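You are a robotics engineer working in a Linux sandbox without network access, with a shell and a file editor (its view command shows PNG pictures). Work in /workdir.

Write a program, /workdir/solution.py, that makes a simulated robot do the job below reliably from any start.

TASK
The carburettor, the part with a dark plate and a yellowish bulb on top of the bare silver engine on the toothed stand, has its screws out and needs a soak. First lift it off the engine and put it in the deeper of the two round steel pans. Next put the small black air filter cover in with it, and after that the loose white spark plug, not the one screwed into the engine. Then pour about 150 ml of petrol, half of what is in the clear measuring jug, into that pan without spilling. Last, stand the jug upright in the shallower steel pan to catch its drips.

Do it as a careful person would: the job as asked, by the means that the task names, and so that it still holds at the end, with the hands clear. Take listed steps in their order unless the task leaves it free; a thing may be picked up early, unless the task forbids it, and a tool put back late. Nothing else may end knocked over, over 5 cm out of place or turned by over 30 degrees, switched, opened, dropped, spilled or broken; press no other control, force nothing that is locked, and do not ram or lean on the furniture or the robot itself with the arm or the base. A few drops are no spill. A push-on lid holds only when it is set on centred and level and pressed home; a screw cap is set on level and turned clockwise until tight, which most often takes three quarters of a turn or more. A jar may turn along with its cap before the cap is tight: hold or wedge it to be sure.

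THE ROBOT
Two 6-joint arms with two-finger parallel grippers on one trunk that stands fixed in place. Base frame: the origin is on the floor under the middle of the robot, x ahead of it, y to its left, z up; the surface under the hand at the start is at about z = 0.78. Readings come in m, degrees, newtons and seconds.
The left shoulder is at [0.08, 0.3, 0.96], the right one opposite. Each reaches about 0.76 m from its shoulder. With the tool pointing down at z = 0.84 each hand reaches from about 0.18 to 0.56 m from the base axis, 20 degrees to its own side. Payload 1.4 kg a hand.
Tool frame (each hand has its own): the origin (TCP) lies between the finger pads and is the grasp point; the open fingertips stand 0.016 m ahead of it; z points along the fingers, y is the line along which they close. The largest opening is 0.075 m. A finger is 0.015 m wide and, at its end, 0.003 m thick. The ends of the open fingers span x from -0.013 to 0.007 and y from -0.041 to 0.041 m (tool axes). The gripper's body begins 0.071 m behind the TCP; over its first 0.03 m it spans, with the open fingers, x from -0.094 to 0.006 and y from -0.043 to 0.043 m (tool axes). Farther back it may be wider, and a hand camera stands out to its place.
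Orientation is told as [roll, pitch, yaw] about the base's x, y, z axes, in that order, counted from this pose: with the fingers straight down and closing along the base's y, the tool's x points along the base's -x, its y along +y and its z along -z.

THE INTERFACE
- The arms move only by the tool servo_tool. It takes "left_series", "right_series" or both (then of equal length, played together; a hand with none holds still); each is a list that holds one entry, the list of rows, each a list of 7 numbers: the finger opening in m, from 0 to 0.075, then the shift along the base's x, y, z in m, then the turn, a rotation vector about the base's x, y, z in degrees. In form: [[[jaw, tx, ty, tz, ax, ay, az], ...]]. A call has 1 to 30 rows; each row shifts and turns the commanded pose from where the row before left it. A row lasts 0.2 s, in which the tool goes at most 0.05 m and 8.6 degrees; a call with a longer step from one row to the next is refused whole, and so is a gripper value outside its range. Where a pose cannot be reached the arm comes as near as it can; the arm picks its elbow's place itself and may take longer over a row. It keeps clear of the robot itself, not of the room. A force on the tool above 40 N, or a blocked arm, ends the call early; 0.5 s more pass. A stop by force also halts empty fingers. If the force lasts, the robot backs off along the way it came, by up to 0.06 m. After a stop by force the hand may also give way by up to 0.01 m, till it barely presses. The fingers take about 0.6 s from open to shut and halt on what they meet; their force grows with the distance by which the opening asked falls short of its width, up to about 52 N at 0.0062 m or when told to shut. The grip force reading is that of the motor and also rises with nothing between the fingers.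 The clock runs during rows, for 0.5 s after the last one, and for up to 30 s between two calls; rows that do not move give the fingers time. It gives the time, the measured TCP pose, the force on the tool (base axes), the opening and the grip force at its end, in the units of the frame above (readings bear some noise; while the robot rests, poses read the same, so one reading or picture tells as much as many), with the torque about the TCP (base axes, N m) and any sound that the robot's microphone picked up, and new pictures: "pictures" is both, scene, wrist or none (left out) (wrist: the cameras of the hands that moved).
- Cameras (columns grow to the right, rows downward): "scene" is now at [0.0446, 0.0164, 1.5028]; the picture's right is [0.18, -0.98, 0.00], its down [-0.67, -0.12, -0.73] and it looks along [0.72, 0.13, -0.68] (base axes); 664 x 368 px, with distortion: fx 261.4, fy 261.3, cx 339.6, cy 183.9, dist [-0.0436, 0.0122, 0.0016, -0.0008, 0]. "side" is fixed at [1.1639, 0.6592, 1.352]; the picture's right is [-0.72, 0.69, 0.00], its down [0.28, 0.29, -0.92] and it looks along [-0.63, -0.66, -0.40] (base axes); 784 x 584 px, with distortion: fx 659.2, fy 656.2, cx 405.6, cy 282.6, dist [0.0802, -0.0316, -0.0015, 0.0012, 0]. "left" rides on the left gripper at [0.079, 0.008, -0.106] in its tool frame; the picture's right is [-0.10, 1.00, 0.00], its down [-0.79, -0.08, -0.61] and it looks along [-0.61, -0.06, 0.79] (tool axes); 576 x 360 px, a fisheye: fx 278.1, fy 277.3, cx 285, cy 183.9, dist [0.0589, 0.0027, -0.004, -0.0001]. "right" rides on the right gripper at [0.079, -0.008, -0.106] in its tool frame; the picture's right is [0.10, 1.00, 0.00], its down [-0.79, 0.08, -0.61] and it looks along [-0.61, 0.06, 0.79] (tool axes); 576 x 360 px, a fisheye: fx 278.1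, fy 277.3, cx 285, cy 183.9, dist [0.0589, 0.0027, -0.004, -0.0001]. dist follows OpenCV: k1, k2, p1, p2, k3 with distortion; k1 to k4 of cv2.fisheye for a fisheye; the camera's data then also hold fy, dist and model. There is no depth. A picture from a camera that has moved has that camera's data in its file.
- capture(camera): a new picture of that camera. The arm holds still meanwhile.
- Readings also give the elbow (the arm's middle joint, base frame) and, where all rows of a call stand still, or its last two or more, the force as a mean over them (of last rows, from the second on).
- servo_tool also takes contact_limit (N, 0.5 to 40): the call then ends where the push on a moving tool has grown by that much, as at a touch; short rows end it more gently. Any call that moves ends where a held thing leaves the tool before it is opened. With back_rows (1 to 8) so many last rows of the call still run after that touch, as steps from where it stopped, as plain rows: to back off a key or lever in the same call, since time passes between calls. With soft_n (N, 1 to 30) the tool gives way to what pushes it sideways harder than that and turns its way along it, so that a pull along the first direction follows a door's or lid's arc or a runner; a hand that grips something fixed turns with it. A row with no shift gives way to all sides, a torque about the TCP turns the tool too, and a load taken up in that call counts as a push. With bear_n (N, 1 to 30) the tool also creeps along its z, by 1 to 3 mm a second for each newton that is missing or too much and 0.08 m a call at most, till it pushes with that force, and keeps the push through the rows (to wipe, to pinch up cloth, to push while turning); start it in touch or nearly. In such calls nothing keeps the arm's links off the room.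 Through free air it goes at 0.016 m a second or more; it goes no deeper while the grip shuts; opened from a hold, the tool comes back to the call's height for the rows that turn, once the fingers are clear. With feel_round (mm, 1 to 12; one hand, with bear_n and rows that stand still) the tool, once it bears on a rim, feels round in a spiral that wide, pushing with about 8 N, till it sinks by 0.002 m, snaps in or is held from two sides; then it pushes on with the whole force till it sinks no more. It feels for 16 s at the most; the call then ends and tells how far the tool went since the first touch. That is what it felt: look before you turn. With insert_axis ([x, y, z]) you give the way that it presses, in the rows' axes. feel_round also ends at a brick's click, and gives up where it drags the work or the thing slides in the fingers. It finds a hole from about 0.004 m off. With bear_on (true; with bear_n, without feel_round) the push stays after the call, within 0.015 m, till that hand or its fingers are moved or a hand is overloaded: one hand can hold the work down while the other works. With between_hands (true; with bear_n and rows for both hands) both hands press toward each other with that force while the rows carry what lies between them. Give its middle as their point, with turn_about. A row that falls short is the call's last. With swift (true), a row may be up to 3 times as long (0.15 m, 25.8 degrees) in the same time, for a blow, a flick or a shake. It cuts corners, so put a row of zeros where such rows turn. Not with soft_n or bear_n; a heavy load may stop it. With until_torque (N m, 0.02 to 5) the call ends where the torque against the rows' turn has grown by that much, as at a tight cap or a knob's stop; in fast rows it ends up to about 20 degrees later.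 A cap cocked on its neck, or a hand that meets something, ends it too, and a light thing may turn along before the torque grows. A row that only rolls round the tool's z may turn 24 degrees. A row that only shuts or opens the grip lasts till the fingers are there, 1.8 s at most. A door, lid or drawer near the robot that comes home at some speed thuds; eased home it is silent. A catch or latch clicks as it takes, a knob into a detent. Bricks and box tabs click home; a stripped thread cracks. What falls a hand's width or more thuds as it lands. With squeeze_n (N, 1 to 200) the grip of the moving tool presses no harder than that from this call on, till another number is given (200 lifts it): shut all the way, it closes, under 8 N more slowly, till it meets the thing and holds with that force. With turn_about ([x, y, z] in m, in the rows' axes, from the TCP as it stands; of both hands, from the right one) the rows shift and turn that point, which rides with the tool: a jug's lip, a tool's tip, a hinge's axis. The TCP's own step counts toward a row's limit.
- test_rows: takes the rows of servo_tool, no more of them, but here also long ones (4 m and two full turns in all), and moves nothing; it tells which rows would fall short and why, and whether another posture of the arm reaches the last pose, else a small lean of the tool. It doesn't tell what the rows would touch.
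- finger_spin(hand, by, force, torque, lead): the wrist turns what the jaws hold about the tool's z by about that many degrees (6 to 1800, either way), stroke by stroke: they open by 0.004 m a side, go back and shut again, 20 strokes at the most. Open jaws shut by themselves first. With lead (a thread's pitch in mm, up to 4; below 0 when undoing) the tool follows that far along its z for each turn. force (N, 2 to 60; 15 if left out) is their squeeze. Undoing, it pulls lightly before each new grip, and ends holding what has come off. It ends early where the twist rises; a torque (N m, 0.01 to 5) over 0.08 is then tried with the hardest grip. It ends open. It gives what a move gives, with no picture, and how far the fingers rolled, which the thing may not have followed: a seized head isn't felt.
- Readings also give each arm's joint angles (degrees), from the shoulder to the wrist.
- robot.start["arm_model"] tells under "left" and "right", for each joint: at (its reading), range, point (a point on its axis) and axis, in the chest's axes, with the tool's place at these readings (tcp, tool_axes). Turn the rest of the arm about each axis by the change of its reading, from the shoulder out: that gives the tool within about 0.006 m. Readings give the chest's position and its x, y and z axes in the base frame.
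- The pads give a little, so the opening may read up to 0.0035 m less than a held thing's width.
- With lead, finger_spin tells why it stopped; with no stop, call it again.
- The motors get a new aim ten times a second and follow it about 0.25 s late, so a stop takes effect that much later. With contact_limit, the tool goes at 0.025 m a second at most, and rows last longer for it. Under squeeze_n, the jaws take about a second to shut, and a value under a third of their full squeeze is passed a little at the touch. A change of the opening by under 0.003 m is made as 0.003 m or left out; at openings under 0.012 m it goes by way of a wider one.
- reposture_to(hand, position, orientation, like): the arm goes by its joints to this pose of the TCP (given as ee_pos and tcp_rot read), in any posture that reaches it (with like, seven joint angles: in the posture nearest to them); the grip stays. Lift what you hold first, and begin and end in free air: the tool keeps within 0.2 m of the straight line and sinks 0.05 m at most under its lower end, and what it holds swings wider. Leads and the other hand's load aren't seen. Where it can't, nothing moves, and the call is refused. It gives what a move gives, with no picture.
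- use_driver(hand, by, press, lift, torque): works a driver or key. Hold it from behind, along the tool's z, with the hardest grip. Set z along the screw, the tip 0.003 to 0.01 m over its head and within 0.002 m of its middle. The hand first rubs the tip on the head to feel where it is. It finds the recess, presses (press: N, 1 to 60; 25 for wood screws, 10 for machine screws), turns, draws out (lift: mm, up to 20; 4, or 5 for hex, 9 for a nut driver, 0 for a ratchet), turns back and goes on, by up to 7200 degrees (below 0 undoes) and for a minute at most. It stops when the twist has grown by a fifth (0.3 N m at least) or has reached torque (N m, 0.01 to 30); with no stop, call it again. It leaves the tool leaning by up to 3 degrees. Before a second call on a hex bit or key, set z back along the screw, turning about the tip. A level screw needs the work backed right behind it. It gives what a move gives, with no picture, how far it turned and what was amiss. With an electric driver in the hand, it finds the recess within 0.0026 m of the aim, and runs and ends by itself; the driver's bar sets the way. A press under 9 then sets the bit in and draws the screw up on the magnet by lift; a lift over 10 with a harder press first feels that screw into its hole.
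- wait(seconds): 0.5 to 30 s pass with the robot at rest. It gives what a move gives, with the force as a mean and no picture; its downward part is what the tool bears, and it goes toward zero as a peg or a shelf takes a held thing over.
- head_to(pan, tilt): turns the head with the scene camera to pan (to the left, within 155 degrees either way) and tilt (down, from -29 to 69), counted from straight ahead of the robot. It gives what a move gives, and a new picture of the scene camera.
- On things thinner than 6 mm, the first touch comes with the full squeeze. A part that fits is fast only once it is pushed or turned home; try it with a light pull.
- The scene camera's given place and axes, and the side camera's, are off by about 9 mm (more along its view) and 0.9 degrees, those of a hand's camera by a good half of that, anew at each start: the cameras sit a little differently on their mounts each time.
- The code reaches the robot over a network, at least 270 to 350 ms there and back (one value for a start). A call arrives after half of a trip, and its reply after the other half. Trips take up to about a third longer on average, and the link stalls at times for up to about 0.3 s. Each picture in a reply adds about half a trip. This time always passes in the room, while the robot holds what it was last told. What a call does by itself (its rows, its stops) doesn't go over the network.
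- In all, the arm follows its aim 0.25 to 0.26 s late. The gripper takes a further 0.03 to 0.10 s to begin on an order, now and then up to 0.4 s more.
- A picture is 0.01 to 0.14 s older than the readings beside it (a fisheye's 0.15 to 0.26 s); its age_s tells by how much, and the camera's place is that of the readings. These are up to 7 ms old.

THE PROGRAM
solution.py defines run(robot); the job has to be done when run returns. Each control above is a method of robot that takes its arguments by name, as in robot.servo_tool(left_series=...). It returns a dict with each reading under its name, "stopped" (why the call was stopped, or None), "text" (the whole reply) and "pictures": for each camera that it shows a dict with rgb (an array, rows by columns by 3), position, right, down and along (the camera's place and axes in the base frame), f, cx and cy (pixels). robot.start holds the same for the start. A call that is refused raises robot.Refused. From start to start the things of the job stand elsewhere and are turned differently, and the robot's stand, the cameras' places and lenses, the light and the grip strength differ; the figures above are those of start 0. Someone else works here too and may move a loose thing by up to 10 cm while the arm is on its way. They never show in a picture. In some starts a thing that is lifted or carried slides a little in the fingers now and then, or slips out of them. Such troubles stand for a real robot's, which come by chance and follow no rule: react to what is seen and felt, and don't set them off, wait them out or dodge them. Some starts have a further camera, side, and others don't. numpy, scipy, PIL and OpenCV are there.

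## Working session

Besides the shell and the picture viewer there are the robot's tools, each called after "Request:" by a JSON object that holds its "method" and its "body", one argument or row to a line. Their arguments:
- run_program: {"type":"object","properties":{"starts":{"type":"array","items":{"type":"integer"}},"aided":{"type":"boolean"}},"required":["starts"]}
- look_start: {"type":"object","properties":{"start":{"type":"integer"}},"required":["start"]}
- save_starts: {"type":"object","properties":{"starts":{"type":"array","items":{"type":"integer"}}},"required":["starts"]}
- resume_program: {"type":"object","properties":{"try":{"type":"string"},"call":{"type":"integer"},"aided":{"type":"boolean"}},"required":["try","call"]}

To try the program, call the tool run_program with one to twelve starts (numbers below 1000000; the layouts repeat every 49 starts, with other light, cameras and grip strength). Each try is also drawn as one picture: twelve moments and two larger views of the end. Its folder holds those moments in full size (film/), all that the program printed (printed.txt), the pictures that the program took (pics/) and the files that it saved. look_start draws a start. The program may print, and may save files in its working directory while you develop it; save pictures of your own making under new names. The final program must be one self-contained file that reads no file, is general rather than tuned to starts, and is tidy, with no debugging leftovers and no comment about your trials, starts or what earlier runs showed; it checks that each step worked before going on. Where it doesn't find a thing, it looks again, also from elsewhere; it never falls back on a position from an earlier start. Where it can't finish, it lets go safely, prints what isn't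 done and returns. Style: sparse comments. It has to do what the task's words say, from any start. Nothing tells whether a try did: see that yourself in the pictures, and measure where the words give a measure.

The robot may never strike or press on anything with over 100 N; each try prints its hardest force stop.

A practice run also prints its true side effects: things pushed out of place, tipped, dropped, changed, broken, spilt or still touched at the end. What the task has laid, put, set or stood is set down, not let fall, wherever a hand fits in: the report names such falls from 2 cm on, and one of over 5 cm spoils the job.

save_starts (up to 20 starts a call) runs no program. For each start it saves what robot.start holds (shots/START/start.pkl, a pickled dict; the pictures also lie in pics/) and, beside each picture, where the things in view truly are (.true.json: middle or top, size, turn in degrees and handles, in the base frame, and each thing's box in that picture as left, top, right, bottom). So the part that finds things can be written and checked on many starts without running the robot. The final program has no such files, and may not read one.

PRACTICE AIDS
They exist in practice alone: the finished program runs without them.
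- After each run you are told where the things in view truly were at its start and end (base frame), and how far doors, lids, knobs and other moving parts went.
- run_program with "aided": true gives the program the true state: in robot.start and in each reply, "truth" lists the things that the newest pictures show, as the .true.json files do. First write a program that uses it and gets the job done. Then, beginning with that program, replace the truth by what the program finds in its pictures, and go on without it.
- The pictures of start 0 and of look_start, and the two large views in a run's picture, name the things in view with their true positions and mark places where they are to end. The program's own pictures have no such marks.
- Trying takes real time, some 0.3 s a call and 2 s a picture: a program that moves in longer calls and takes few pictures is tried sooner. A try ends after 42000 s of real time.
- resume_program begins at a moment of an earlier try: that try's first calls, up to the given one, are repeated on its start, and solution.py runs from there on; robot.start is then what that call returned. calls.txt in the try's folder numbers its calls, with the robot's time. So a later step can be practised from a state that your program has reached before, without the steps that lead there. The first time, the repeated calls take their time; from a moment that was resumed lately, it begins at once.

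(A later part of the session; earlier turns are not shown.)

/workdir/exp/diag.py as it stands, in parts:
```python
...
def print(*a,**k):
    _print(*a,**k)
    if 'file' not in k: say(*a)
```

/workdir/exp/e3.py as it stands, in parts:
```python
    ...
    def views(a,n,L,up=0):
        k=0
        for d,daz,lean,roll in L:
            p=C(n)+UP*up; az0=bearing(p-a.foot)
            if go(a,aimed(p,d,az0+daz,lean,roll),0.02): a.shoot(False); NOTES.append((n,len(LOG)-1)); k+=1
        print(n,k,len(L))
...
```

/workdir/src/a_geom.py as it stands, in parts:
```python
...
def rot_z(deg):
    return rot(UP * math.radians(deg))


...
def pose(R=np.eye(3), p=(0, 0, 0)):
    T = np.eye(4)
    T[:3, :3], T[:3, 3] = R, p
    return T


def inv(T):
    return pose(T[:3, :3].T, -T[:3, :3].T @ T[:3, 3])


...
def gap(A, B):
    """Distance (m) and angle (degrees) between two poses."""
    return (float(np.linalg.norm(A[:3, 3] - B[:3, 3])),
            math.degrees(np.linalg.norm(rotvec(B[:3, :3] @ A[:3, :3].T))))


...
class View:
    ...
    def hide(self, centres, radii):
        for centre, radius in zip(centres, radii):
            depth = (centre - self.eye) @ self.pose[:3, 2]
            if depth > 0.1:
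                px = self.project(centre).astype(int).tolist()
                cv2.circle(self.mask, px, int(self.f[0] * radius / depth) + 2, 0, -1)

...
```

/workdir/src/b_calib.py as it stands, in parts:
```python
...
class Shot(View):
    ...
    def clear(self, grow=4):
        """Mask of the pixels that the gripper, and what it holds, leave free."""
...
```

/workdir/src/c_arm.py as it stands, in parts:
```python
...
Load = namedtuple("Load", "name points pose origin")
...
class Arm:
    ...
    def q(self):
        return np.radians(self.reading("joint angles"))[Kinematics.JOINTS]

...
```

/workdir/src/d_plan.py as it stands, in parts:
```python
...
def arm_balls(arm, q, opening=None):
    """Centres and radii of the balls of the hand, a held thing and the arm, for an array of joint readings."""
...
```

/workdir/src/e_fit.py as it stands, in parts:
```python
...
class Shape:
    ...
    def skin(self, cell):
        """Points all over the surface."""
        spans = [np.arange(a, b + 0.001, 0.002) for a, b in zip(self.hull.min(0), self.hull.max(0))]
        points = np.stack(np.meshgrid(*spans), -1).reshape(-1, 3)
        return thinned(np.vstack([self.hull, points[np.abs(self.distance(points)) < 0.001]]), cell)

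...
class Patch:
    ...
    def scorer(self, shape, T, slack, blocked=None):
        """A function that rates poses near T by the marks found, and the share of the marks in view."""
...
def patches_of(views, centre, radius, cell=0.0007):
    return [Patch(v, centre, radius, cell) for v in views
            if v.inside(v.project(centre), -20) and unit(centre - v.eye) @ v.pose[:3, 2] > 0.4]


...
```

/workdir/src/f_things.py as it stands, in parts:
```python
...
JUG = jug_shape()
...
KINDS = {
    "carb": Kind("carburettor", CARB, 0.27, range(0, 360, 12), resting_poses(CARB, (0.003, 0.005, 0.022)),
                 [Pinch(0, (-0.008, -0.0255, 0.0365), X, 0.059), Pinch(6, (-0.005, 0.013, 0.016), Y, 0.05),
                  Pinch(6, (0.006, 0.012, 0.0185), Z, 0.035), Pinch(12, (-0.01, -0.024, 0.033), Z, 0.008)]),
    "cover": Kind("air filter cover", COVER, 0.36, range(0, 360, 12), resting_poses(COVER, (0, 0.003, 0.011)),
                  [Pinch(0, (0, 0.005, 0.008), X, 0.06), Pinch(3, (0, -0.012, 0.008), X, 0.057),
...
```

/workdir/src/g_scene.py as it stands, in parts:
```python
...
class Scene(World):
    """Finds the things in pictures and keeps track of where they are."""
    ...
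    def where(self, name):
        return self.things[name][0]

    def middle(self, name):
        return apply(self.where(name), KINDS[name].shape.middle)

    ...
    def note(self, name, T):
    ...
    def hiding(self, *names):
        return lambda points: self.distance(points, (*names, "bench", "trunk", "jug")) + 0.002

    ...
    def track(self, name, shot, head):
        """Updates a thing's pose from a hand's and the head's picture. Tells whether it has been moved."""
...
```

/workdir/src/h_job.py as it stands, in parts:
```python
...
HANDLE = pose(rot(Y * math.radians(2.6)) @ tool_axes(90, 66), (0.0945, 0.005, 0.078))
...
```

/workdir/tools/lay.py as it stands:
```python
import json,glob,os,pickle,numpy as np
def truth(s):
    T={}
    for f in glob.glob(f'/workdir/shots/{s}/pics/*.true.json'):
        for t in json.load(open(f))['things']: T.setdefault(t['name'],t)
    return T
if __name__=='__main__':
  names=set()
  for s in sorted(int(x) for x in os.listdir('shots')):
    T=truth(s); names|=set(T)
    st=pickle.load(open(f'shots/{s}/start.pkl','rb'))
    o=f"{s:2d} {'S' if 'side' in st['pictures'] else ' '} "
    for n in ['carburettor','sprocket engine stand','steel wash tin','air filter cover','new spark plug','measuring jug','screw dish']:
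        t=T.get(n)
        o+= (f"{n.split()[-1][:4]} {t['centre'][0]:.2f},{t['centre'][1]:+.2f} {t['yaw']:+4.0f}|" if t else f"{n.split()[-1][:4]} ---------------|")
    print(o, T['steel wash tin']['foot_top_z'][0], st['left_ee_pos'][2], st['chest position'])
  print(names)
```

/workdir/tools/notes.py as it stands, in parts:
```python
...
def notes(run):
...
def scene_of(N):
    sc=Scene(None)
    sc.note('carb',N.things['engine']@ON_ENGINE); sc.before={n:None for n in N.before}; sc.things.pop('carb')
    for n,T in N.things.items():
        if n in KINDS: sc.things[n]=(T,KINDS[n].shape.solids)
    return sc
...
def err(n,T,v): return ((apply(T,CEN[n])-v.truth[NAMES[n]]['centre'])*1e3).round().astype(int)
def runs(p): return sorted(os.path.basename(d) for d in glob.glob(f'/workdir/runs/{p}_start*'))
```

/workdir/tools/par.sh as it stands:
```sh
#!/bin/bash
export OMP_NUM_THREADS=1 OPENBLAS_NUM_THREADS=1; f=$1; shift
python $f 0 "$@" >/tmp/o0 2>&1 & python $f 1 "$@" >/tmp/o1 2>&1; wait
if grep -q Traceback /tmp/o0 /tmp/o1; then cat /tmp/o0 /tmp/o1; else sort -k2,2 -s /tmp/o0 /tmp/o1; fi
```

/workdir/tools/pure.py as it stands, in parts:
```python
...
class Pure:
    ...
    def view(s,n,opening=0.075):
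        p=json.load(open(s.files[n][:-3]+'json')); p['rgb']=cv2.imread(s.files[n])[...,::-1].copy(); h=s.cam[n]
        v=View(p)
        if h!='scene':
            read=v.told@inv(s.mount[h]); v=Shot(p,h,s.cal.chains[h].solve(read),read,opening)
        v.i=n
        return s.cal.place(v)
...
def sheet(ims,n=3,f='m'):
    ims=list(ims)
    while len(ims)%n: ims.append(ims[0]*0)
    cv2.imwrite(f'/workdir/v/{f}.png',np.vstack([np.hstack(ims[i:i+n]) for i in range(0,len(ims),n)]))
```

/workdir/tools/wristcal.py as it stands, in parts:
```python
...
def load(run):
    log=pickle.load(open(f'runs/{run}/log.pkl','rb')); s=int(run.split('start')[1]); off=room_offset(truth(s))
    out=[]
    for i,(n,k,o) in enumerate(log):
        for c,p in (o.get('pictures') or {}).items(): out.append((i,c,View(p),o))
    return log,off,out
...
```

View /workdir/v/m.png

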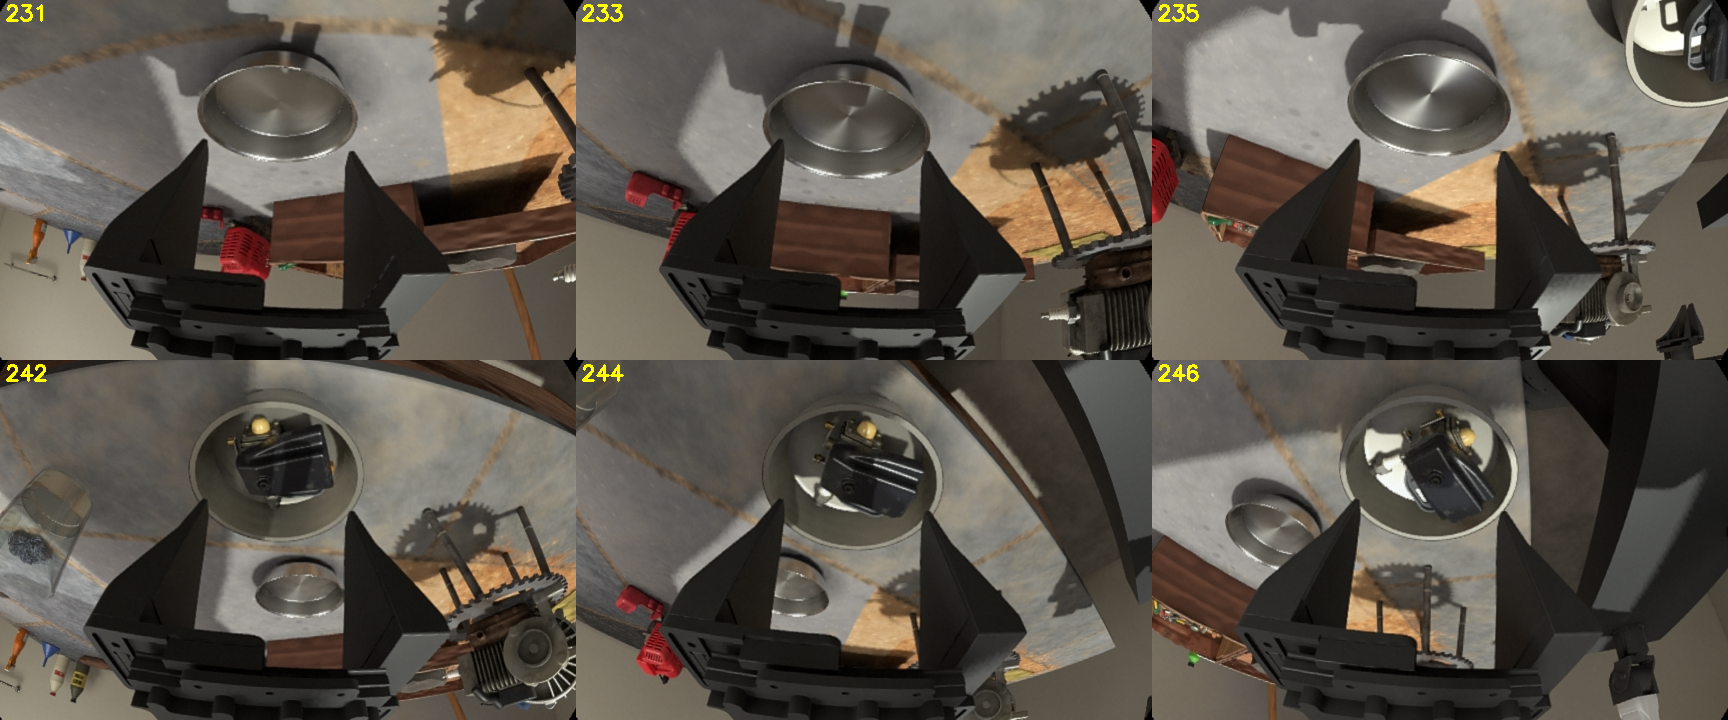

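```bash
cd /workdir && sed -n 284,312p runs/027_start47/calls.txt | tr '\n' ';'; cat > /tmp/p47.py <<'E'
import sys; sys.path[:0]=['/workdir/tools']
from pure import *
P=Pure('027_start47')
ims=[P.view(n,0.0096).rgb[...,::-1] for n in (276,317,325)]
h=P.view(326).rgb[...,::-1]
ims.append(cv2.resize(h,(576,360)))
sheet(ims,2)
v=P.view(325,0.0096); print(v.tool, np.degrees(v.q))
E
python /tmp/p47.py
```

```text
284 721.9 s capture;285 730.6 s servo_tool;286 737.6 s servo_tool;287 740.2 s servo_tool;288 741.4 s servo_tool;289 742.4 s servo_tool;290 743.4 s servo_tool;291 744.4 s servo_tool;292 744.7 s capture;293 745.8 s capture;294 749.8 s wait;295 754.1 s servo_tool;296 757.1 s wait;297 761.4 s servo_tool;298 764.3 s wait;299 768.6 s servo_tool;300 771.6 s wait;301 775.9 s servo_tool;302 782.8 s servo_tool;303 789.6 s servo_tool;304 792.8 s servo_tool;305 796.6 s servo_tool;306 797.6 s servo_tool;307 798.6 s servo_tool;308 800.0 s servo_tool;309 803.3 s servo_tool;310 810.1 s servo_tool;311 811.9 s servo_tool;[[-0.2369  0.7502  0.6173  0.5274]
 [ 0.321   0.6601 -0.6791 -0.1086]
 [-0.917   0.0372 -0.3972  0.9133]
 [ 0.      0.      0.      1.    ]] [ 38.6099  47.618   66.638   56.3137 157.0821  84.2313]
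```

View /workdir/v/m.png

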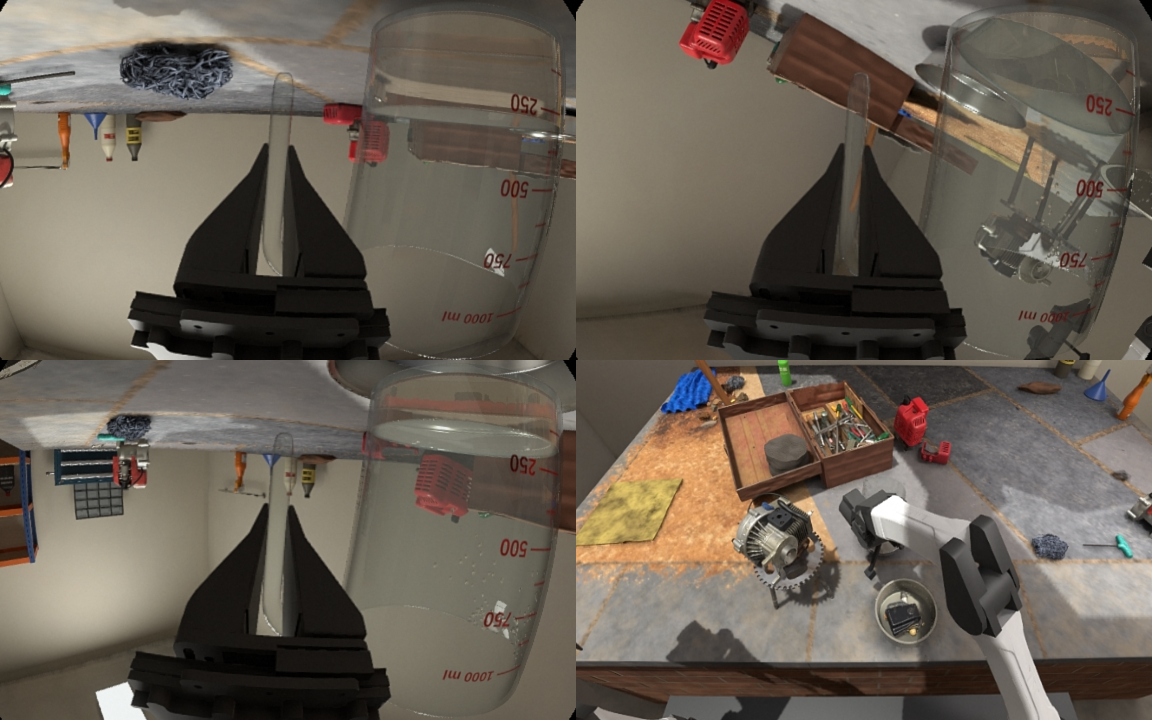

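```bash
cd /workdir && sed -n '/^class Patch/,$p' src/e_fit.py; cat >> /tmp/p47.py <<'E'
from lay import truth
T=truth(47); sc=Scene(P.rig)
G=lambda n,z=None: pose(rot_z(T[n]['yaw']),T[n]['centre'][:2]+[T[n]['foot_top_z'][0]])
sc.note('carb',G('carburettor')); sc.before['carb']=None; sc.things.pop('carb'); sc.note('tin',G('steel wash tin')); sc.note('dish',G('screw dish'))
h=P.view(326); a=P.rig.right; a.jaw=0
a.load=Load('jug',JUG.skin(JUG.radius/4),inv(HANDLE),None); v.hidden=[a.held]
c,r=arm_balls(a,v.q[None]); h.hide(c[0,r>0],r[r>0])
_f=g_scene.fit
def f(*a,**k):
    o=_f(*a,**k); print(len(a[1]),round(o[0],3),o[1][:3,3]); return o
g_scene.fit=f
print(sc.where('dish')[:3,3],sc.track('dish',v,h),sc.where('dish')[:3,3],KINDS['dish'].sure)
E
python /tmp/p47.py
```

```text
class Patch:
    """The part of a picture that shows a ball of space, as maps of the marks found there."""

    def __init__(self, view, centre, radius, cell=0.0007):
        self.view = view
        self.far = np.linalg.norm(centre - view.eye)
        self.axes = facing(centre - view.eye)
        wide = math.tan(math.asin(min(radius / self.far, 0.8)))
        self.f = min(1.2 * view.f[0], self.far / cell, 170 / wide)
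        self.half = int(wide * self.f) + 6
        u = np.arange(-self.half, self.half + 1) / self.f
        px = view.project(np.dstack(np.meshgrid(u, u) + (np.ones((len(u),) * 2),)) @ self.axes.T + view.eye)
        self.valid = view.inside(px) * sample(view.clear(), px, cv2.INTER_NEAREST).astype(np.float32)
        rgb = blurred(view.rgb, 0.5 * view.f[0] / self.f) if self.f < 0.8 * view.f[0] else view.rgb
        self.rgb = sample(rgb, px, cv2.INTER_CUBIC)
        self.log = np.log(self.rgb + np.float32(14))
        self.grey = self.log.mean(2)
        edges = np.abs([cv2.filter2D(self.grey, -1, kernel) for kernel in edge_filters()]) * self.valid
        strongest = edges.max(0)
        edges *= (edges / (strongest + 1e-6)) ** 2
        self.edges = np.tanh(edges / (0.02 + 1.5 * blurred(strongest, 3)))
        self.cache = {}

    def maps(self, kind, slack):
        if (kind, slack) in self.cache:
            return self.cache[kind, slack]
        r = slack * self.f / self.far
        if kind in (LIGHT, WARM):
            sigma = max(0.8 * r, 1.0)
            level = blurred(self.grey / 0.4 if kind == LIGHT else self.log @ YELLOW, sigma)
            gy, gx = np.float32(2.5 * sigma) * np.array(np.gradient(level))
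            maps = [np.tanh(gx * math.sin(a) - gy * math.cos(a)) for a in np.arange(BINS) * np.pi / BINS]
        else:
            maps = self.edges
            if kind == RED:
                size = 2 * round(0.003 * self.f / self.far) + 3
                red = cv2.morphologyEx(blurred(self.log[..., 0] - self.log[..., 1], 1.0), cv2.MORPH_TOPHAT,
                                       np.ones((size, size)))
                maps = [np.tanh((red / 0.08) ** 2) * self.valid]
            disc = cv2.getStructuringElement(cv2.MORPH_ELLIPSE, (2 * round(0.5 * r) + 1,) * 2)
            maps = [blurred(cv2.dilate(m, disc), max(0.45 * r, 0.6)) for m in maps]
            maps = [1.6 * (m - blurred(m, 2 * r + 4)) for m in maps]
        self.cache[kind, slack] = np.vstack([m * self.valid for m in maps])
        return self.cache[kind, slack]

    def scorer(self, shape, T, slack, blocked=None):
        """A function that rates poses near T by the marks found, and the share of the marks in view."""
        rows = shape.marks(apply(inv(T), self.view.eye), max(shape.radius / 20, slack * shape.radius / 0.05))
        if not len(rows):
            return lambda poses: np.zeros(len(poses)), 0.0
        rows[:, 7] /= np.abs(rows[:, 7]).sum()
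        if blocked is not None:
            rows[:, 7] *= in_sight(blocked, apply(T, rows[:, :3]), self.view.eye, 0.3)
        local = (apply(T, rows[:, :3]) - self.view.eye) @ self.axes
        along = rows[:, 3:6] @ T[:3, :3].T @ self.axes
        along = along[:, :2] * local[:, 2:] - local[:, :2] * along[:, 2:]
        way = np.round(np.arctan2(along[:, 1], along[:, 0]) / np.pi * BINS).astype(int) % (2 * BINS)
        kinds, size = rows[:, 6].astype(int), 2 * self.half + 1
        weights = np.float32(rows[:, 7] * np.where((way >= BINS) & np.isin(kinds, (LIGHT, WARM)), -1, 1))
        offsets = np.float32((way % BINS) * size * (kinds != RED))
        points = np.float32(np.c_[rows[:, :3], np.ones(len(rows))].T)
        camera = np.array([[self.f, 0, self.half], [0, self.f, self.half], [0, 0, 1]]) @ inv(
            pose(self.axes, self.view.eye))[:3]

        def rate(poses):
            cameras = np.float32(camera @ poses).reshape(-1, 4)
            total = 0
            for kind in set(kinds):
                some = kinds == kind
                x, y, z = (cameras @ points[:, some]).reshape(len(poses), 3, -1).transpose(1, 0, 2)
                z = np.maximum(z, 0.01)
                total += cv2.remap(self.maps(kind, slack), x / z, np.clip(y / z, 0, size - 1) + offsets[some],
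                                   cv2.INTER_LINEAR) @ weights[some]
            return total

        seen = sample(self.valid, local[:, :2] / local[:, 2:] * self.f + self.half)
        return rate, float(seen @ np.abs(weights))


def patches_of(views, centre, radius, cell=0.0007):
    return [Patch(v, centre, radius, cell) for v in views
            if v.inside(v.project(centre), -20) and unit(centre - v.eye) @ v.pose[:3, 2] > 0.4]


def search(shape, views, poses, shifts, slack, keep=1):
    """Tries every pose at every shift, or at its own shifts. Gives the best few that differ, with their scores."""
    centre = apply(poses[0], shape.middle)
    patches = patches_of(views, centre, shape.radius + np.linalg.norm(shifts, axis=-1).max() + 0.01, slack / 3)
    found = []
    for T, own in zip(poses if patches else (), np.broadcast_to(shifts, (len(poses),) + shifts.shape[-2:])):
        tries = np.tile(T, (len(own), 1, 1))
        tries[:, :3, 3] += own
        scores = np.mean([p.scorer(shape, T, slack)[0](tries) for p in patches], 0)
        found.append((scores.max(), tries[scores.argmax()]))
    return distinct(found, keep)


def distinct(found, keep, far=0.015, angle=35):
    best = []
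    for score, T in sorted(found, key=lambda f: -f[0]):
        if len(best) < keep and all(np.greater(gap(T, other), (far, angle)).any() for _, other in best):
            best.append((score, T))
    return best


def moved(T, pivot, x):
    """The pose after each row's turn (a rotation vector about the pivot) and shift."""
    R = Rotation.from_rotvec(x[:, :3]).as_matrix()
    out = np.tile(T, (len(x), 1, 1))
    out[:, :3, :3], out[:, :3, 3] = R @ T[:3, :3], R @ (T[:3, 3] - pivot) + pivot + x[:, 3:6]
    return out


def climb(rater, spread, rounds=3):
    """The best score and parameters, from coarse to fine. rater(x, slack) gives a score for rows near x."""
    rng, n = np.random.default_rng(0), len(spread)
    mean, cov = np.zeros(n), np.eye(n) / 3
    for slack in (0.005, 0.0025, 0.001):
        rate = rater(mean * spread, slack)
        cov = 3 * cov + 0.003 * np.eye(n)
        for count in [500] + [200] * rounds:
            z = mean + rng.normal(size=(count, n)) @ np.linalg.cholesky(cov).T
            scores = rate(z * spread)
            elite = z[np.argsort(0.003 * (z ** 2).sum(1) - scores)[:20]]
            mean, cov = elite.mean(0), 0.8 * np.cov(elite.T) + 0.2 * cov
    return float(scores.max()), mean * spread


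def fit(shape, views, T, shift, turn, pivot=None, blocked=None, floor=None):
    """Moves a pose by about the given shifts (m) and turns (degrees) to where the marks agree best."""
    spread = np.r_[np.radians(np.ones(3) * turn), np.ones(3) * shift]
    centre = apply(T, shape.middle)
    patches = patches_of(views, centre, shape.radius + 2.5 * spread[3:].max() + 0.012)
    if not patches:
        return 0.0, T

    def poses(x):
        out = moved(T, centre if pivot is None else pivot, np.atleast_2d(x))
        if floor is not None:
            out[:, 2, 3] = np.maximum(out[:, 2, 3], floor - (out[:, 2, :3] @ shape.hull.T).min(1))
        return out

    def rater(near, slack):
        rates, seen = zip(*[p.scorer(shape, poses(near)[0], slack, blocked) for p in patches])
        return lambda x: sum(rate(poses(x)) for rate in rates) / max(sum(seen), 0.4 * len(seen))

    score, best = climb(rater, spread)
    return score, poses(best)[0]


class Tint:
    """Where pictures show small round spots of one hue (logarithms of red over green and of green over blue)."""

    SIZES = 2.0 ** np.arange(0.5, 4)

    def __init__(self, views, radius, hue):
        self.views, self.radius, self.maps = views, radius, []
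        for view in views:
            hues = -np.diff(np.log(blurred(view.rgb + np.float32(14), 0.8)), axis=2)
            alike = np.exp(-(((hues - np.median(hues, (0, 1)) - hue) / (0.11, 0.19)) ** 2).sum(2)) * view.clear()
            self.maps.append(np.array([blurred(alike, 0.4 * r) - blurred(alike, 1.8 * r) for r in self.SIZES]).clip(0))

    def votes(self, points):
        votes = []
        for view, maps in zip(self.views, self.maps):
            size = self.radius * view.f[0] / np.linalg.norm(points - view.eye, axis=1)
            index = [np.interp(size, self.SIZES, range(len(maps))), *view.project(points).T[::-1]]
            votes.append(ndimage.map_coordinates(maps, index, order=1))
        return np.array(votes)

    def places(self, possible):
        """The places on which two or more pictures agree, with their scores."""
        found = []
        for view, maps in zip(self.views, self.maps):
            best = maps.max(0)
            for ray in view.rays(np.argwhere((best == cv2.dilate(best, np.ones((15, 15)))) & (best > 0.25))[:, ::-1]):
                points = view.eye + np.arange(0.1, 1.0, 0.002)[:, None] * ray
                scores = np.sort(self.votes(points), 0)[:-1].sum(0) * possible(points)
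                found.append((scores.max(), pose(p=points[scores.argmax()])))
        return [(score, T[:3, 3]) for score, T in distinct(found, 4) if score > 0.1]
[[-0.2369  0.7502  0.6173  0.5274]
 [ 0.321   0.6601 -0.6791 -0.1086]
 [-0.917   0.0372 -0.3972  0.9133]
 [ 0.      0.      0.      1.    ]] [ 38.6099  47.618   66.638   56.3137 157.0821  84.2313]
2 0.109 [ 0.5936 -0.0441  0.7799]
2 0.232 [ 0.4762 -0.0569  0.7799]
2 0.239 [ 0.5703 -0.0223  0.78  ]
[ 0.598 -0.043  0.78 ] True [ 0.5703 -0.0223  0.78  ] 0.24
```

```bash
cd /workdir; cat exp/diag.py exp/wrap.py tools/logio.py tools/notes.py; ls runs/026_start314 runs/024_start226; du -sh runs; df -h /workdir | tail -1
```

```text
NAMES={'carb':'carburettor','cover':'air filter cover','plug':'new spark plug','tin':'steel wash tin','dish':'screw dish','jug':'measuring jug'}
def say(*a):
    with open('diag.txt','a') as f: print(f'[{len(LOG)-1}]',*a,file=f)
def err(n,T):
    t=TRUTH.get(NAMES[n])
    if t is None or T is None: return ''
    c=apply(T,{'carb':(0,0,0.0185),'cover':(0,0,0.0133),'plug':(0,0,0),'tin':(0,0,0.0285),'dish':(0,0,0.0205),'jug':(0.0155,0,0.072)}[n])
    d=(c-t['centre'])*1e3; y=wrap(bearing(T[:3,2 if n=='plug' else 0])-t['yaw']) if n not in('tin','dish') else 0
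    return f"err {d[0]:.0f},{d[1]:.0f},{d[2]:.0f} yaw {y:.0f} tilt {math.degrees(math.acos(np.clip(T[2,2],-1,1))):.0f}/{t['tilt']:.0f}"
_vi=View.__init__
def _init(s,p):
    _vi(s,p); s.i=len(LOG)-1; s.truth=dict(TRUTH)
View.__init__=_init
def bare(v): return {k:x for k,x in v.__dict__.items() if k not in('rgb','links') and (k!='mask' or not v.fisheye)}
def spy(owner,name,after):
    get,put=(owner.__getitem__,owner.__setitem__) if isinstance(owner,dict) else (lambda n:getattr(owner,n),lambda n,f:setattr(owner,n,f))
    f=get(name)
    def g(*a,**k):
        t=time.process_time(); pre={n:x[0] for n,x in JOB[0].scene.things.items() if x[1]}; out='raised'
        try:
            out=f(*a,**k); return out
        finally: after(out,time.process_time()-t,pre,*a,**k)
    put(name,g)
JOB=[None]; _ji=Job.__init__
def _jinit(s,r): _ji(s,r); JOB[0]=s
Job.__init__=_jinit
def _n(shape): return next(n for n,k in KINDS.items() if k.shape is shape)
def a_id(out,t,pre,sc,n,views,head,guess):
    NOTES.append(('identify',n,[bare(v) for v in views+[head]],guess,pre,list(sc.before),out)); say('identify',n,len(views),f'{out[0]:.2f}',err(n,out[1]),'guess',err(n,guess),f'{t:.0f}s')
spy(Scene,'identify',a_id)
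def a_tr(out,t,pre,sc,n,shot,head):
    NOTES.append(('track',n,[bare(shot),bare(head)],None,pre,list(sc.before),(out,sc.where(n)))); say('track',n,out,'was',err(n,pre[n]),'now',err(n,sc.where(n)),f'{t:.0f}s')
spy(Scene,'track',a_tr)
def a_ih(out,t,pre,shape,shots,H,roll=3):
    n=_n(shape); NOTES.append(('in_hand',n,[bare(v) for v in shots],H,pre,[],out)); say('in_hand',n,'was',err(n,shots[-1].tool@H),'now',err(n,shots[-1].tool@out),f'w {shots[-1].opening} {t:.0f}s')
spy(globals(),'in_hand',a_ih)
def a_pe(out,t,pre,shots,H,e):
    NOTES.append(('petrol','jug',[bare(v) for v in shots],H,pre,[],out)); say('petrol',f'{out[0]:.2f} {out[1]:.0f} {t:.0f}s',{k:v for k,v in TRUTH.get(NAMES['jug'],{}).items() if k not in('name','centre','size','yaw','box','handles','foot_top_z')})
spy(globals(),'petrol_in',a_pe)
_rel=Worker.release
def _release(s,arm,o):
    n=arm.load.name; _rel(s,arm,o); say('release',n,((s.scene.middle(n)-s.scene.where('dish' if n=='jug' else 'tin')[:3,3])*1e3).round())
Worker.release=_release
_fit=fit
def fit(shape,views,T,shift,turn,*a,**k):
    import sys
    out=_fit(shape,views,T,shift,turn,*a,**k); who=sys._getframe(1).f_code.co_name
    if who in('lies_in_tin','jug_in_dish'):
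        n=_n(shape); NOTES.append(('after',n,[bare(v) for v in views],T,{n:x[0] for n,x in JOB[0].scene.things.items() if x[1]},[],out)); say('after',n,len(views),f'{out[0]:.2f}','was',err(n,T),'now',err(n,out[1]))
    return out
_print=print
def print(*a,**k):
    _print(*a,**k)
    if 'file' not in k: say(*a)
import pickle, traceback, time
np.set_printoptions(precision=4,suppress=True,linewidth=170)
LOG=[]; TRUTH={}; NOTES=[]
class Spy:
    def __init__(s,r):
        s.r=r; s.start=r.start; s.Refused=r.Refused; LOG.append(('start',{},r.start)); s.upd(r.start)
    def upd(s,o):
        for t in o.get('truth') or []: TRUTH[t['name']]=t
    def __getattr__(s,n):
        f=getattr(s.r,n)
        def g(**kw):
            o=f(**kw); o['real']=time.time(); LOG.append((n,kw,o)); s.upd(o)
            if o.get('stopped'): print(f'   [{len(LOG)-1}] stopped:',o['stopped'][:200])
            return o
        return g
_run=globals().get('run')
def run(robot):
    t=time.process_time(); t0=time.time()
    try: (globals().get('main') or _run)(Spy(robot))
    except Exception: print(traceback.format_exc())
    finally:
        P=[p for n,k,o in LOG for p in (o.get('pictures') or {}).values()]; B=[cv2.imencode('.png',np.asarray(p.pop('rgb'),np.uint8))[1] for p in P]
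        for i in range(0,len(B),40): pickle.dump(B[i:i+40],open(f'img{i//40}.pkl','wb'))
        pickle.dump(LOG,open('log.pkl','wb')); pickle.dump(NOTES,open('notes.pkl','wb')); print('cpu',round(time.process_time()-t),'real',round(time.time()-t0))
import pickle,os,cv2
def load(run):
    d=f'/workdir/runs/{run}/'; log=pickle.load(open(d+'log.pkl','rb')); B=[]; i=0
    while os.path.exists(d+f'img{i}.pkl'): B+=pickle.load(open(d+f'img{i}.pkl','rb')); i+=1
    for p,b in zip([p for n,k,o in log for p in (o.get('pictures') or {}).values()],B): p['rgb']=cv2.imdecode(b,1)
    return log
from data import *
from h_job import *
import g_scene
cv2.setNumThreads(1)
Note=namedtuple('Note','what name views T things before out')
def notes(run):
    log=logio.load(run); out=[]
    for w,n,V,T,pre,bef,o in pickle.load(open(f'/workdir/runs/{run}/notes.pkl','rb')):
        vs=[]
        for d in V:
            v=object.__new__(Shot if 'side' in d else View); v.__dict__.update(d); v.rgb=list(log[v.i][2]['pictures'].values())[0]['rgb']; v.links=None; v.name=w
            if 'mask' not in d:
                v.mask=np.ones((v.h,v.w),np.uint8)
                if d.get('balls'): v.hide(*zip(*d['balls']))
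            vs.append(v)
        out.append(Note(w,n,vs,T,pre,bef,o))
    head=next(v for N in out for v in N.views if not v.fisheye)
    ov=View(next(o for n,k,o in log if n=='head_to')['pictures']['scene'])
    st=log[0][2]; c=Frozen({h:Kinematics(st['arm_model'][h],pose(np.array(st['chest axes']).T,st['chest position'])) for h in SIDES},ov)
    D=inv(head.told)@head.pose; c.head=np.r_[rotvec(D[:3,:3]),D[:3,3]]; c.log=log
    return c,out
class Frozen(Calibration):
    def place(s,v):
        if not isinstance(v,Shot): return super().place(v)
        if not hasattr(v,'base'): v.base=v.tool@inv(twist(v.own)); v.mnt=inv(v.tool)@v.pose
        v.tool=v.base@twist(v.own); v.pose=v.tool@v.mnt; return v
def scene_of(N):
    sc=Scene(None)
    sc.note('carb',N.things['engine']@ON_ENGINE); sc.before={n:None for n in N.before}; sc.things.pop('carb')
    for n,T in N.things.items():
        if n in KINDS: sc.things[n]=(T,KINDS[n].shape.solids)
    return sc
CEN={'carb':(0,0,0.0185),'cover':(0,0,0.0133),'plug':(0,0,0),'tin':(0,0,0.0285),'dish':(0,0,0.0205),'jug':(0.0155,0,0.072)}
def err(n,T,v): return ((apply(T,CEN[n])-v.truth[NAMES[n]]['centre'])*1e3).round().astype(int)
def runs(p): return sorted(os.path.basename(d) for d in glob.glob(f'/workdir/runs/{p}_start*'))
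runs/024_start226:
calls.txt
diag.txt
film
film.png
img0.pkl
img1.pkl
img2.pkl
log.pkl
notes.pkl
pics
printed.txt
solution.py

runs/026_start314:
calls.txt
diag.txt
film
film.png
img0.pkl
img1.pkl
img2.pkl
log.pkl
notes.pkl
pics
printed.txt
solution.py
5.8G	runs
/dev/vda        252G  7.8G   74G  10% /
```

```bash
cd /workdir && cat > tools/trstat.py <<'E'
import sys; sys.path[:0]=['/workdir/tools']
from notes import *
def shares(sc,name,views):
    shape,T=KINDS[name].shape,sc.where(name)
    return [next((p.scorer(shape,T,0.001,sc.hiding(name))[1] for p in patches_of([v],sc.middle(name),shape.radius+0.02)),0) for v in views]
_f=g_scene.fit; F=[]
def f(*a,**k):
    o=_f(*a,**k); F.append(o); return o
g_scene.fit=f
rows=[]
for r in [r for p in sys.argv[2:] for r in runs(p)][int(sys.argv[1])::2]:
    try: c,NS=notes(r)
    except Exception as e: print('x',r,e); continue
    for N in NS:
        if N.what!='track': continue
        sc=scene_of(N); F.clear(); T=sc.where(N.name); sh=shares(sc,N.name,N.views)
        try: o=sc.track(N.name,*N.views)
        except Trouble: o='lost'
        except AttributeError: o=False
        e=err(N.name,T,N.views[1]); there=max(F[1:3],key=lambda f:f[0])
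        rows.append((r,N.views[0].i,N.name,sh[0],sh[1],F[0][0],there[0],gap(T,there[1])[0]*1e3,np.hypot(*e[:2]),o))
pickle.dump(rows,open(f'/tmp/tr{sys.argv[1]}.pkl','wb'))
E
time bash tools/par.sh tools/trstat.py 019 023 024 025 026; cat > /tmp/show.py <<'E'
import pickle,numpy as np
R=pickle.load(open('/tmp/tr0.pkl','rb'))+pickle.load(open('/tmp/tr1.pkl','rb'))
for n in ('carb','cover','plug','tin','jug','dish'):
    A=np.array([r[3:9] for r in R if r[2]==n and r[8]<15])
    print(n,len(A),*[f'{l} '+'/'.join(f'{x:.2f}' for x in np.percentile(v,(0,10,50))) for l,v in (('wrist',A[:,0]),('head',A[:,1]),('sum',A[:,0]+A[:,1]),('here',A[:,2]))],'maxratio',np.sort((A[:,3]/A[:,2])[A[:,4]>12])[-3:].round(2))
for r in sorted(R):
    if r[8]>=15 or r[9] or r[2]=='dish' and (r[3]+r[4]<0.6 or r[7]>12): print(*[f'{x:.2f}' if isinstance(x,float) else x for x in r])
E
python /tmp/show.py; grep -n "Kind(" -A2 src/f_things.py | cut -c1-150
```

```text
carb 112 wrist 0.96/0.97/0.98 head 0.01/0.64/0.80 sum 1.01/1.62/1.78 here 0.18/0.26/0.30 maxratio []
cover 104 wrist 1.00/1.00/1.00 head 0.21/0.42/0.74 sum 1.21/1.42/1.74 here 0.35/0.52/0.60 maxratio []
plug 92 wrist 1.00/1.00/1.00 head 0.00/0.95/1.00 sum 1.00/1.95/2.00 here 0.26/0.31/0.34 maxratio [0.87 0.96]
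tin 233 wrist 0.00/0.00/0.43 head 0.27/0.68/0.82 sum 0.67/0.99/1.18 here 0.29/0.35/0.41 maxratio [1.03]
jug 162 wrist 0.64/0.74/0.82 head 0.16/0.53/0.96 sum 0.93/1.35/1.76 here 0.22/0.26/0.32 maxratio []
dish 48 wrist 0.00/0.00/0.08 head 0.35/0.91/1.00 sum 0.35/0.91/1.08 here 0.24/0.28/0.36 maxratio [1.02]
019_start26 376 dish 0 0.35 0.45 0.45 5.04 1.00 False
023_start113 189 cover 1.00 0.69 0.10 0.15 107.24 187.18 lost
023_start113 237 cover 1.00 1.00 0.14 0.20 59.57 213.18 lost
023_start113 434 cover 1.00 1.00 0.17 0.28 99.15 244.27 True
023_start115 106 cover 1.00 1.00 0.09 0.57 77.48 77.16 True
023_start127 161 cover 1.00 0.37 0.11 0.74 65.73 65.00 True
024_start197 328 dish 0.12 1.00 0.28 0.28 13.86 3.61 False
024_start228 204 tin 0.64 0.82 0.14 0.17 21.94 16.03 False
024_start228 252 tin 0.45 0.79 0.26 0.34 28.35 26.31 False
024_start228 315 tin 0.33 0.88 0.28 0.30 19.96 16.64 False
024_start234 115 cover 1.00 0.68 0.24 0.60 93.42 92.91 True
025_start256 116 cover 1.00 0.52 0.17 0.67 49.95 52.17 True
025_start266 117 cover 1.00 0.89 0.11 0.68 90.71 84.65 True
025_start269 538 dish 0 0.39 0.46 0.45 7.40 2.83 False
026_start296 109 cover 1.00 0.92 0.14 0.61 87.43 87.32 True
026_start313 334 dish 0.14 0.40 0.30 0.30 5.65 1.00 False
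026_start317 110 cover 1.00 0.29 0.12 0.59 56.81 57.25 True
103:    "carb": Kind("carburettor", CARB, 0.27, range(0, 360, 12), resting_poses(CARB, (0.003, 0.005, 0.022)),
104-                 [Pinch(0, (-0.008, -0.0255, 0.0365), X, 0.059), Pinch(6, (-0.005, 0.013, 0.016), Y, 0.05),
105-                  Pinch(6, (0.006, 0.012, 0.0185), Z, 0.035), Pinch(12, (-0.01, -0.024, 0.033), Z, 0.008)]),
106:    "cover": Kind("air filter cover", COVER, 0.36, range(0, 360, 12), resting_poses(COVER, (0, 0.003, 0.011)),
107-                  [Pinch(0, (0, 0.005, 0.008), X, 0.06), Pinch(3, (0, -0.012, 0.008), X, 0.057),
108-                   Pinch(15, (0, 0.005, 0.0295), X, 0.034), Pinch(6, (0, 0.003, 0.0133), Z, 0.026)]),
109:    "plug": Kind("spark plug", PLUG, 0.29, range(0, 360, 15), [pose(rot(Y * np.pi / 2), UP * 0.0096)],
110-                 [Pinch(0, (0, 0, 0.007), heading(a), 0.019) for a in (90, 60, 120)], 0.04),
111:    "tin": Kind("deep pan", TIN, 0.28, [0]),
112:    "dish": Kind("shallow pan", DISH, 0.24, [0]),
113:    "jug": Kind("measuring jug", JUG, 0.22, range(0, 360, 6))}
real	9m23.458s
user	17m52.684s
sys	0m2.294s
```

```bash
cd /workdir && sed -n '/^class Calibration/,/def link/p' src/b_calib.py; sed -n '/def pinch_for/,/def slack/p' src/h_job.py | sed -n 14,48p; cat > /tmp/c.py <<'E'
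import pickle,glob,numpy as np
np.set_printoptions(precision=3,suppress=True,linewidth=200)
for f in glob.glob('/workdir/runs/*/cal.pkl'):
    h,a=pickle.load(open(f,'rb'))
    for s in a: print(f[-20:-8],s[0],a[s])
E
python /tmp/c.py
```

```text
class Calibration:
    """Finds where the cameras and fingers truly are, by matching the bench's grain between the cameras."""

    HEAD_SIGMA = np.r_[np.radians([0.5] * 3), 0.006, 0.006, 0.010]
    # joint zeros, arm foot, camera mount, give of the joints under load
    ARM_SIGMA = np.r_[np.radians([0.3, 0.4, 0.4, 3.0, 2.5, 2.0]), 0.03, 0.03, 0.03,
                      np.radians([0.7] * 3), 0.004, 0.004, 0.005, np.radians([0.4, 0.3, 0.4])]
    OWN_SIGMA = np.r_[np.radians([0.2] * 3), [0.0007] * 3]

    def __init__(self, chains, overview):
        self.chains, self.overview = chains, overview
        self.head = np.zeros(6)
        self.arm = {s: np.zeros(len(self.ARM_SIGMA)) for s in SIDES}
        self.shots = {s: [] for s in SIDES}
        self.mount, self.tips, self.maps = {}, {}, {}

    def slip(self, side, q, x):
        """How far each joint truly stands from its reading."""
        chain = self.chains[side]
        T, points, links = chain.frames(q)
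        out = links[0] @ chain.out
        slip = np.zeros(np.shape(q)) + x[:6]
        for k, arm in enumerate((0.4, 0.3, 0.2)):
            slip[..., k + 1] += x[15 + k] * ((T[..., :3, 3] - points[k + 1]) * out).sum(-1) / arm
        return slip

    def true_frames(self, side, q, x=None):
        x = self.arm[side] if x is None else x
        T, points, links = self.chains[side].frames(q + self.slip(side, q, x))
        T[..., :3, 3] += x[6:9]
        return T, [p + x[6:9] for p in points], links

    def true_tool(self, side, q, x=None):
        return self.true_frames(side, q, x)[0]

    def tool_at(self, side, q, read):
        return self.true_tool(side, q) @ inv(self.chains[side].forward(q)) @ read

    def joints_for(self, side, T):
        """Joint readings at which the tool truly stands at T."""
        T, x = np.array(T), self.arm[side]
        T[..., :3, 3] -= x[6:9]
        q = self.chains[side].solve(T)
        return q - self.slip(side, q - x[:6], x)

    def place(self, view):
        if isinstance(view, Shot):
            self.mount.setdefault(view.side, inv(view.read) @ view.told)
            view.tool = self.tool_at(view.side, view.q, view.read) @ twist(view.own)
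            view.pose = view.tool @ self.mount[view.side] @ twist(self.arm[view.side][9:15])
        else:
            view.pose = view.told @ twist(self.head)
        return view

    def bench_map(self, cell):
        if cell not in self.maps:
            xs, ys = np.arange(0.15, 1.2, cell), np.arange(-1.0, 1.0, cell)
            grid = np.dstack(np.meshgrid(xs, ys, indexing="ij") + (np.full((len(xs), len(ys)), BENCH),))
            px = self.place(self.overview).project(grid)
            valid = self.overview.inside(px)
            self.maps[cell] = grid, px, valid, texture(sample(self.overview.rgb, px, cv2.INTER_CUBIC), valid)
        return self.maps[cell]

    def link(self, shot, cell, reach, half=12):
            axes = rot_z(yaw) @ rot(axes[:, 0] * math.radians(roll)) @ axes[:, [1, 2, 0]]
            pitched = axes @ turns(Y, np.radians(range(0, 360, 5)))
            contacts = apply(P, pinch.point + np.outer((-0.5, 0.5), pinch.axis) * pinch.width)
            for R in pitched[pitched[:, 2, 2] < -0.55]:
                T = pose(R, apply(P, pinch.point) - R @ (0.002, 0, 0.003))
                rise = max(0, floor - apply(T, tips)[:, 2].min())
                T = shifted(T, UP * rise)
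                if rise < 0.012 and apply(inv(T), contacts)[:, 2].max() < 0.0135:
                    extra = math.degrees(math.atan2(-R[2, 0], -R[2, 2])) - wanted
                    total = (pinch.cost + 200 * rise + (0.8 if name == "carb" or extra < -8 else 0.25) * abs(extra)
                             + (2 if name == "cover" else 0.5) * abs(roll) + 10 * abs(R[2, 1])
                             + (0.04 * yaw ** 2 if name == "carb" else 0.4 * abs(yaw)))
                    options.append((total, [back(T, d) for d in (0, 0.02, 0.05, 0.09)] + [shifted(T, UP * 0.05)],
                                    (inv(P) @ T, pinch)))
        return scene.choose(arm, options, kind.opening, touch=("bench",) + PARTS + ("engine",) * (name == "carb"))

    def berth(self, arm):
        """The tool's pose that sets the held part down low and steady in the deep pan."""
        scene, name, H = self.scene, arm.load.name, arm.load.pose
        kind, tin = KINDS[name], scene.where("tin")[:3, 3]
        spare = np.hypot(*np.mgrid[-3:4, -3:4]) < (1.6 if name == "plug" else 3.2)
        tops = ndimage.grey_dilation(scene.relief(tin, 0.14), footprint=spare)
        fingers = thinned(np.vstack([filled(part) for part in finger_outline(self.slack(arm))[:2]]), 0.006)
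        centre = apply(H, (-0.006, 0.008, 0.02) if name == "carb" else kind.shape.middle)
        points = np.vstack([apply(H, kind.shape.skin(0.007)), fingers]) - centre
        carb = scene.where("carb")
        spots = square(0.063 if name == "plug" else 0.03, 0.003)[:, :2]
        aim = tin if name == "carb" else apply(carb, (0.006, -0.002 if carb[2, 2] > 0.9 else 0.012, 0.02))
        astray = 500 * np.linalg.norm(spots + tin[:2] - aim[:2], axis=1) * (name != "plug")
        astray[np.linalg.norm(spots, axis=1) > 0.063] = 1000
        tips = (0, -8, 8, -18, 18) if name == "carb" else (0, -12, 12, -25, 25, -40, 40)
        tries = [(np.hypot(x, y), rot_z(yaw) @ rot(np.radians((x, y, 0))) @ rest[:3, :3])
                 for k, rest in enumerate(kind.rests) for yaw in range(0, 360, 10 if name == "carb" else 20)
                 for x, y in itertools.product(tips if k in (0, len(kind.rests) - 1) else [0], repeat=2)]
        q = self.cal.joints_for(arm.side, [pose(M @ H[:3, :3].T, tin + UP * 0.05) for _, M in tries])
021_start104 l [-0.001 -0.008  0.001 -0.01   0.037 -0.006 -0.001 -0.005  0.001 -0.011  0.011 -0.002 -0.004 -0.004  0.002  0.004  0.002 -0.001]
021_start104 r [ 0.008 -0.016  0.013  0.062  0.001  0.061  0.019 -0.005  0.002 -0.005  0.003 -0.008  0.007 -0.001 -0.01   0.007  0.005  0.004]
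021_start114 l [-0.002 -0.011  0.001 -0.023  0.018  0.031 -0.006 -0.001  0.     0.     0.006 -0.008  0.002 -0.004 -0.019  0.005 -0.001  0.001]
021_start114 r [ 0.008 -0.009  0.008 -0.009  0.011 -0.009  0.001 -0.002  0.003  0.003  0.003 -0.006  0.001 -0.    -0.006  0.004  0.004  0.002]
021_start112 l [-0.004 -0.016  0.002  0.008 -0.03  -0.052  0.002  0.004 -0.002 -0.004 -0.008 -0.004  0.002 -0.004  0.002  0.005 -0.002  0.004]
021_start112 r [ 0.005 -0.009  0.     0.012  0.016  0.019  0.002 -0.003  0.001  0.013 -0.    -0.017 -0.     0.001  0.006  0.005  0.002  0.   ]
021_start107 l [-0.005 -0.021  0.002  0.04   0.012 -0.001  0.01  -0.002 -0.004  0.008  0.005 -0.003 -0.005 -0.    -0.001  0.008 -0.001  0.001]
021_start107 r [ 0.006 -0.018  0.008  0.024  0.001  0.007  0.008 -0.004 -0.    -0.002  0.009 -0.002  0.001 -0.006 -0.009  0.008  0.003 -0.001]
021_start113 l [-0.005 -0.018  0.002 -0.063 -0.035 -0.038 -0.015  0.005 -0.    -0.    -0.003 -0.001 -0.001 -0.002 -0.003  0.009 -0.005 -0.003]
021_start113 r [ 0.001 -0.008  0.006  0.037  0.011 -0.13   0.007  0.006 -0.    -0.015  0.01   0.    -0.002  0.002 -0.002 -0.003 -0.002  0.007]
021_start111 l [-0.005 -0.017 -0.     0.026  0.008  0.012  0.005 -0.001 -0.005 -0.005  0.008 -0.009  0.003 -0.    -0.001  0.003  0.001  0.001]
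021_start111 r [-0.    -0.017  0.008  0.023 -0.039  0.022  0.008 -0.008 -0.001  0.004 -0.008 -0.01   0.005  0.002  0.003  0.005 -0.002 -0.   ]
021_start108 l [ 0.008 -0.014  0.002  0.096  0.054 -0.011  0.022 -0.005 -0.006 -0.007  0.003  0.003 -0.004 -0.001  0.004  0.008 -0.001 -0.003]
021_start108 r [ 0.006 -0.018  0.009 -0.056 -0.007  0.008 -0.01  -0.005  0.004 -0.016 -0.01   0.006  0.005 -0.001 -0.001  0.01  -0.001  0.002]
/027_start47 l [-0.001 -0.011  0.    -0.048 -0.003  0.015 -0.012 -0.001  0.     0.003  0.002 -0.005 -0.005  0.002 -0.003  0.007 -0.001 -0.   ]
/027_start47 r [-0.    -0.018  0.007  0.015 -0.013 -0.019  0.006 -0.005  0.    -0.009 -0.008 -0.007  0.006  0.005 -0.002  0.01   0.001  0.001]
/004_start27 l [-0.003  0.002  0.002  0.037  0.025  0.04   0.005 -0.001  0.001  0.008  0.003 -0.009 -0.003 -0.001  0.004  0.006  0.     0.009]
/004_start27 r [-0.004 -0.008  0.001  0.063 -0.039 -0.02   0.01  -0.002  0.001 -0.001 -0.007 -0.001  0.     0.001 -0.006  0.002  0.003 -0.002]
s/004_start0 l [-0.004 -0.001 -0.002 -0.057 -0.013 -0.017 -0.01  -0.002  0.003 -0.001 -0.002 -0.009 -0.001  0.    -0.005  0.006  0.     0.004]
s/004_start0 r [-0.005 -0.008  0.004 -0.051 -0.034 -0.045 -0.009 -0.003  0.005 -0.005  0.007 -0.001  0.006  0.004 -0.001 -0.     0.007  0.   ]
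021_start103 l [-0.003 -0.023  0.004 -0.021 -0.011  0.049 -0.003  0.005 -0.003 -0.013  0.011 -0.    -0.007 -0.004  0.003  0.003  0.004 -0.001]
021_start103 r [ 0.012 -0.02   0.007  0.032  0.046 -0.094  0.009  0.007  0.001 -0.007  0.013 -0.002 -0.002  0.003 -0.005  0.01   0.002  0.001]
021_start100 l [-0.008 -0.018  0.005  0.061 -0.018 -0.078  0.017 -0.    -0.004 -0.    -0.001  0.004 -0.    -0.004  0.001  0.006 -0.001 -0.   ]
021_start100 r [ 0.001 -0.013  0.007 -0.064  0.002  0.042 -0.014 -0.004  0.006 -0.014  0.005 -0.006  0.001  0.003  0.003  0.01  -0.001 -0.001]
021_start110 l [-0.006 -0.014 -0.003  0.024 -0.011 -0.041  0.002 -0.    -0.002 -0.006  0.001 -0.01   0.     0.002  0.009  0.007 -0.003  0.003]
021_start110 r [-0.001 -0.011  0.005 -0.002 -0.034  0.039  0.001 -0.011  0.002  0.003 -0.013 -0.007  0.    -0.    -0.003  0.007  0.    -0.001]
```

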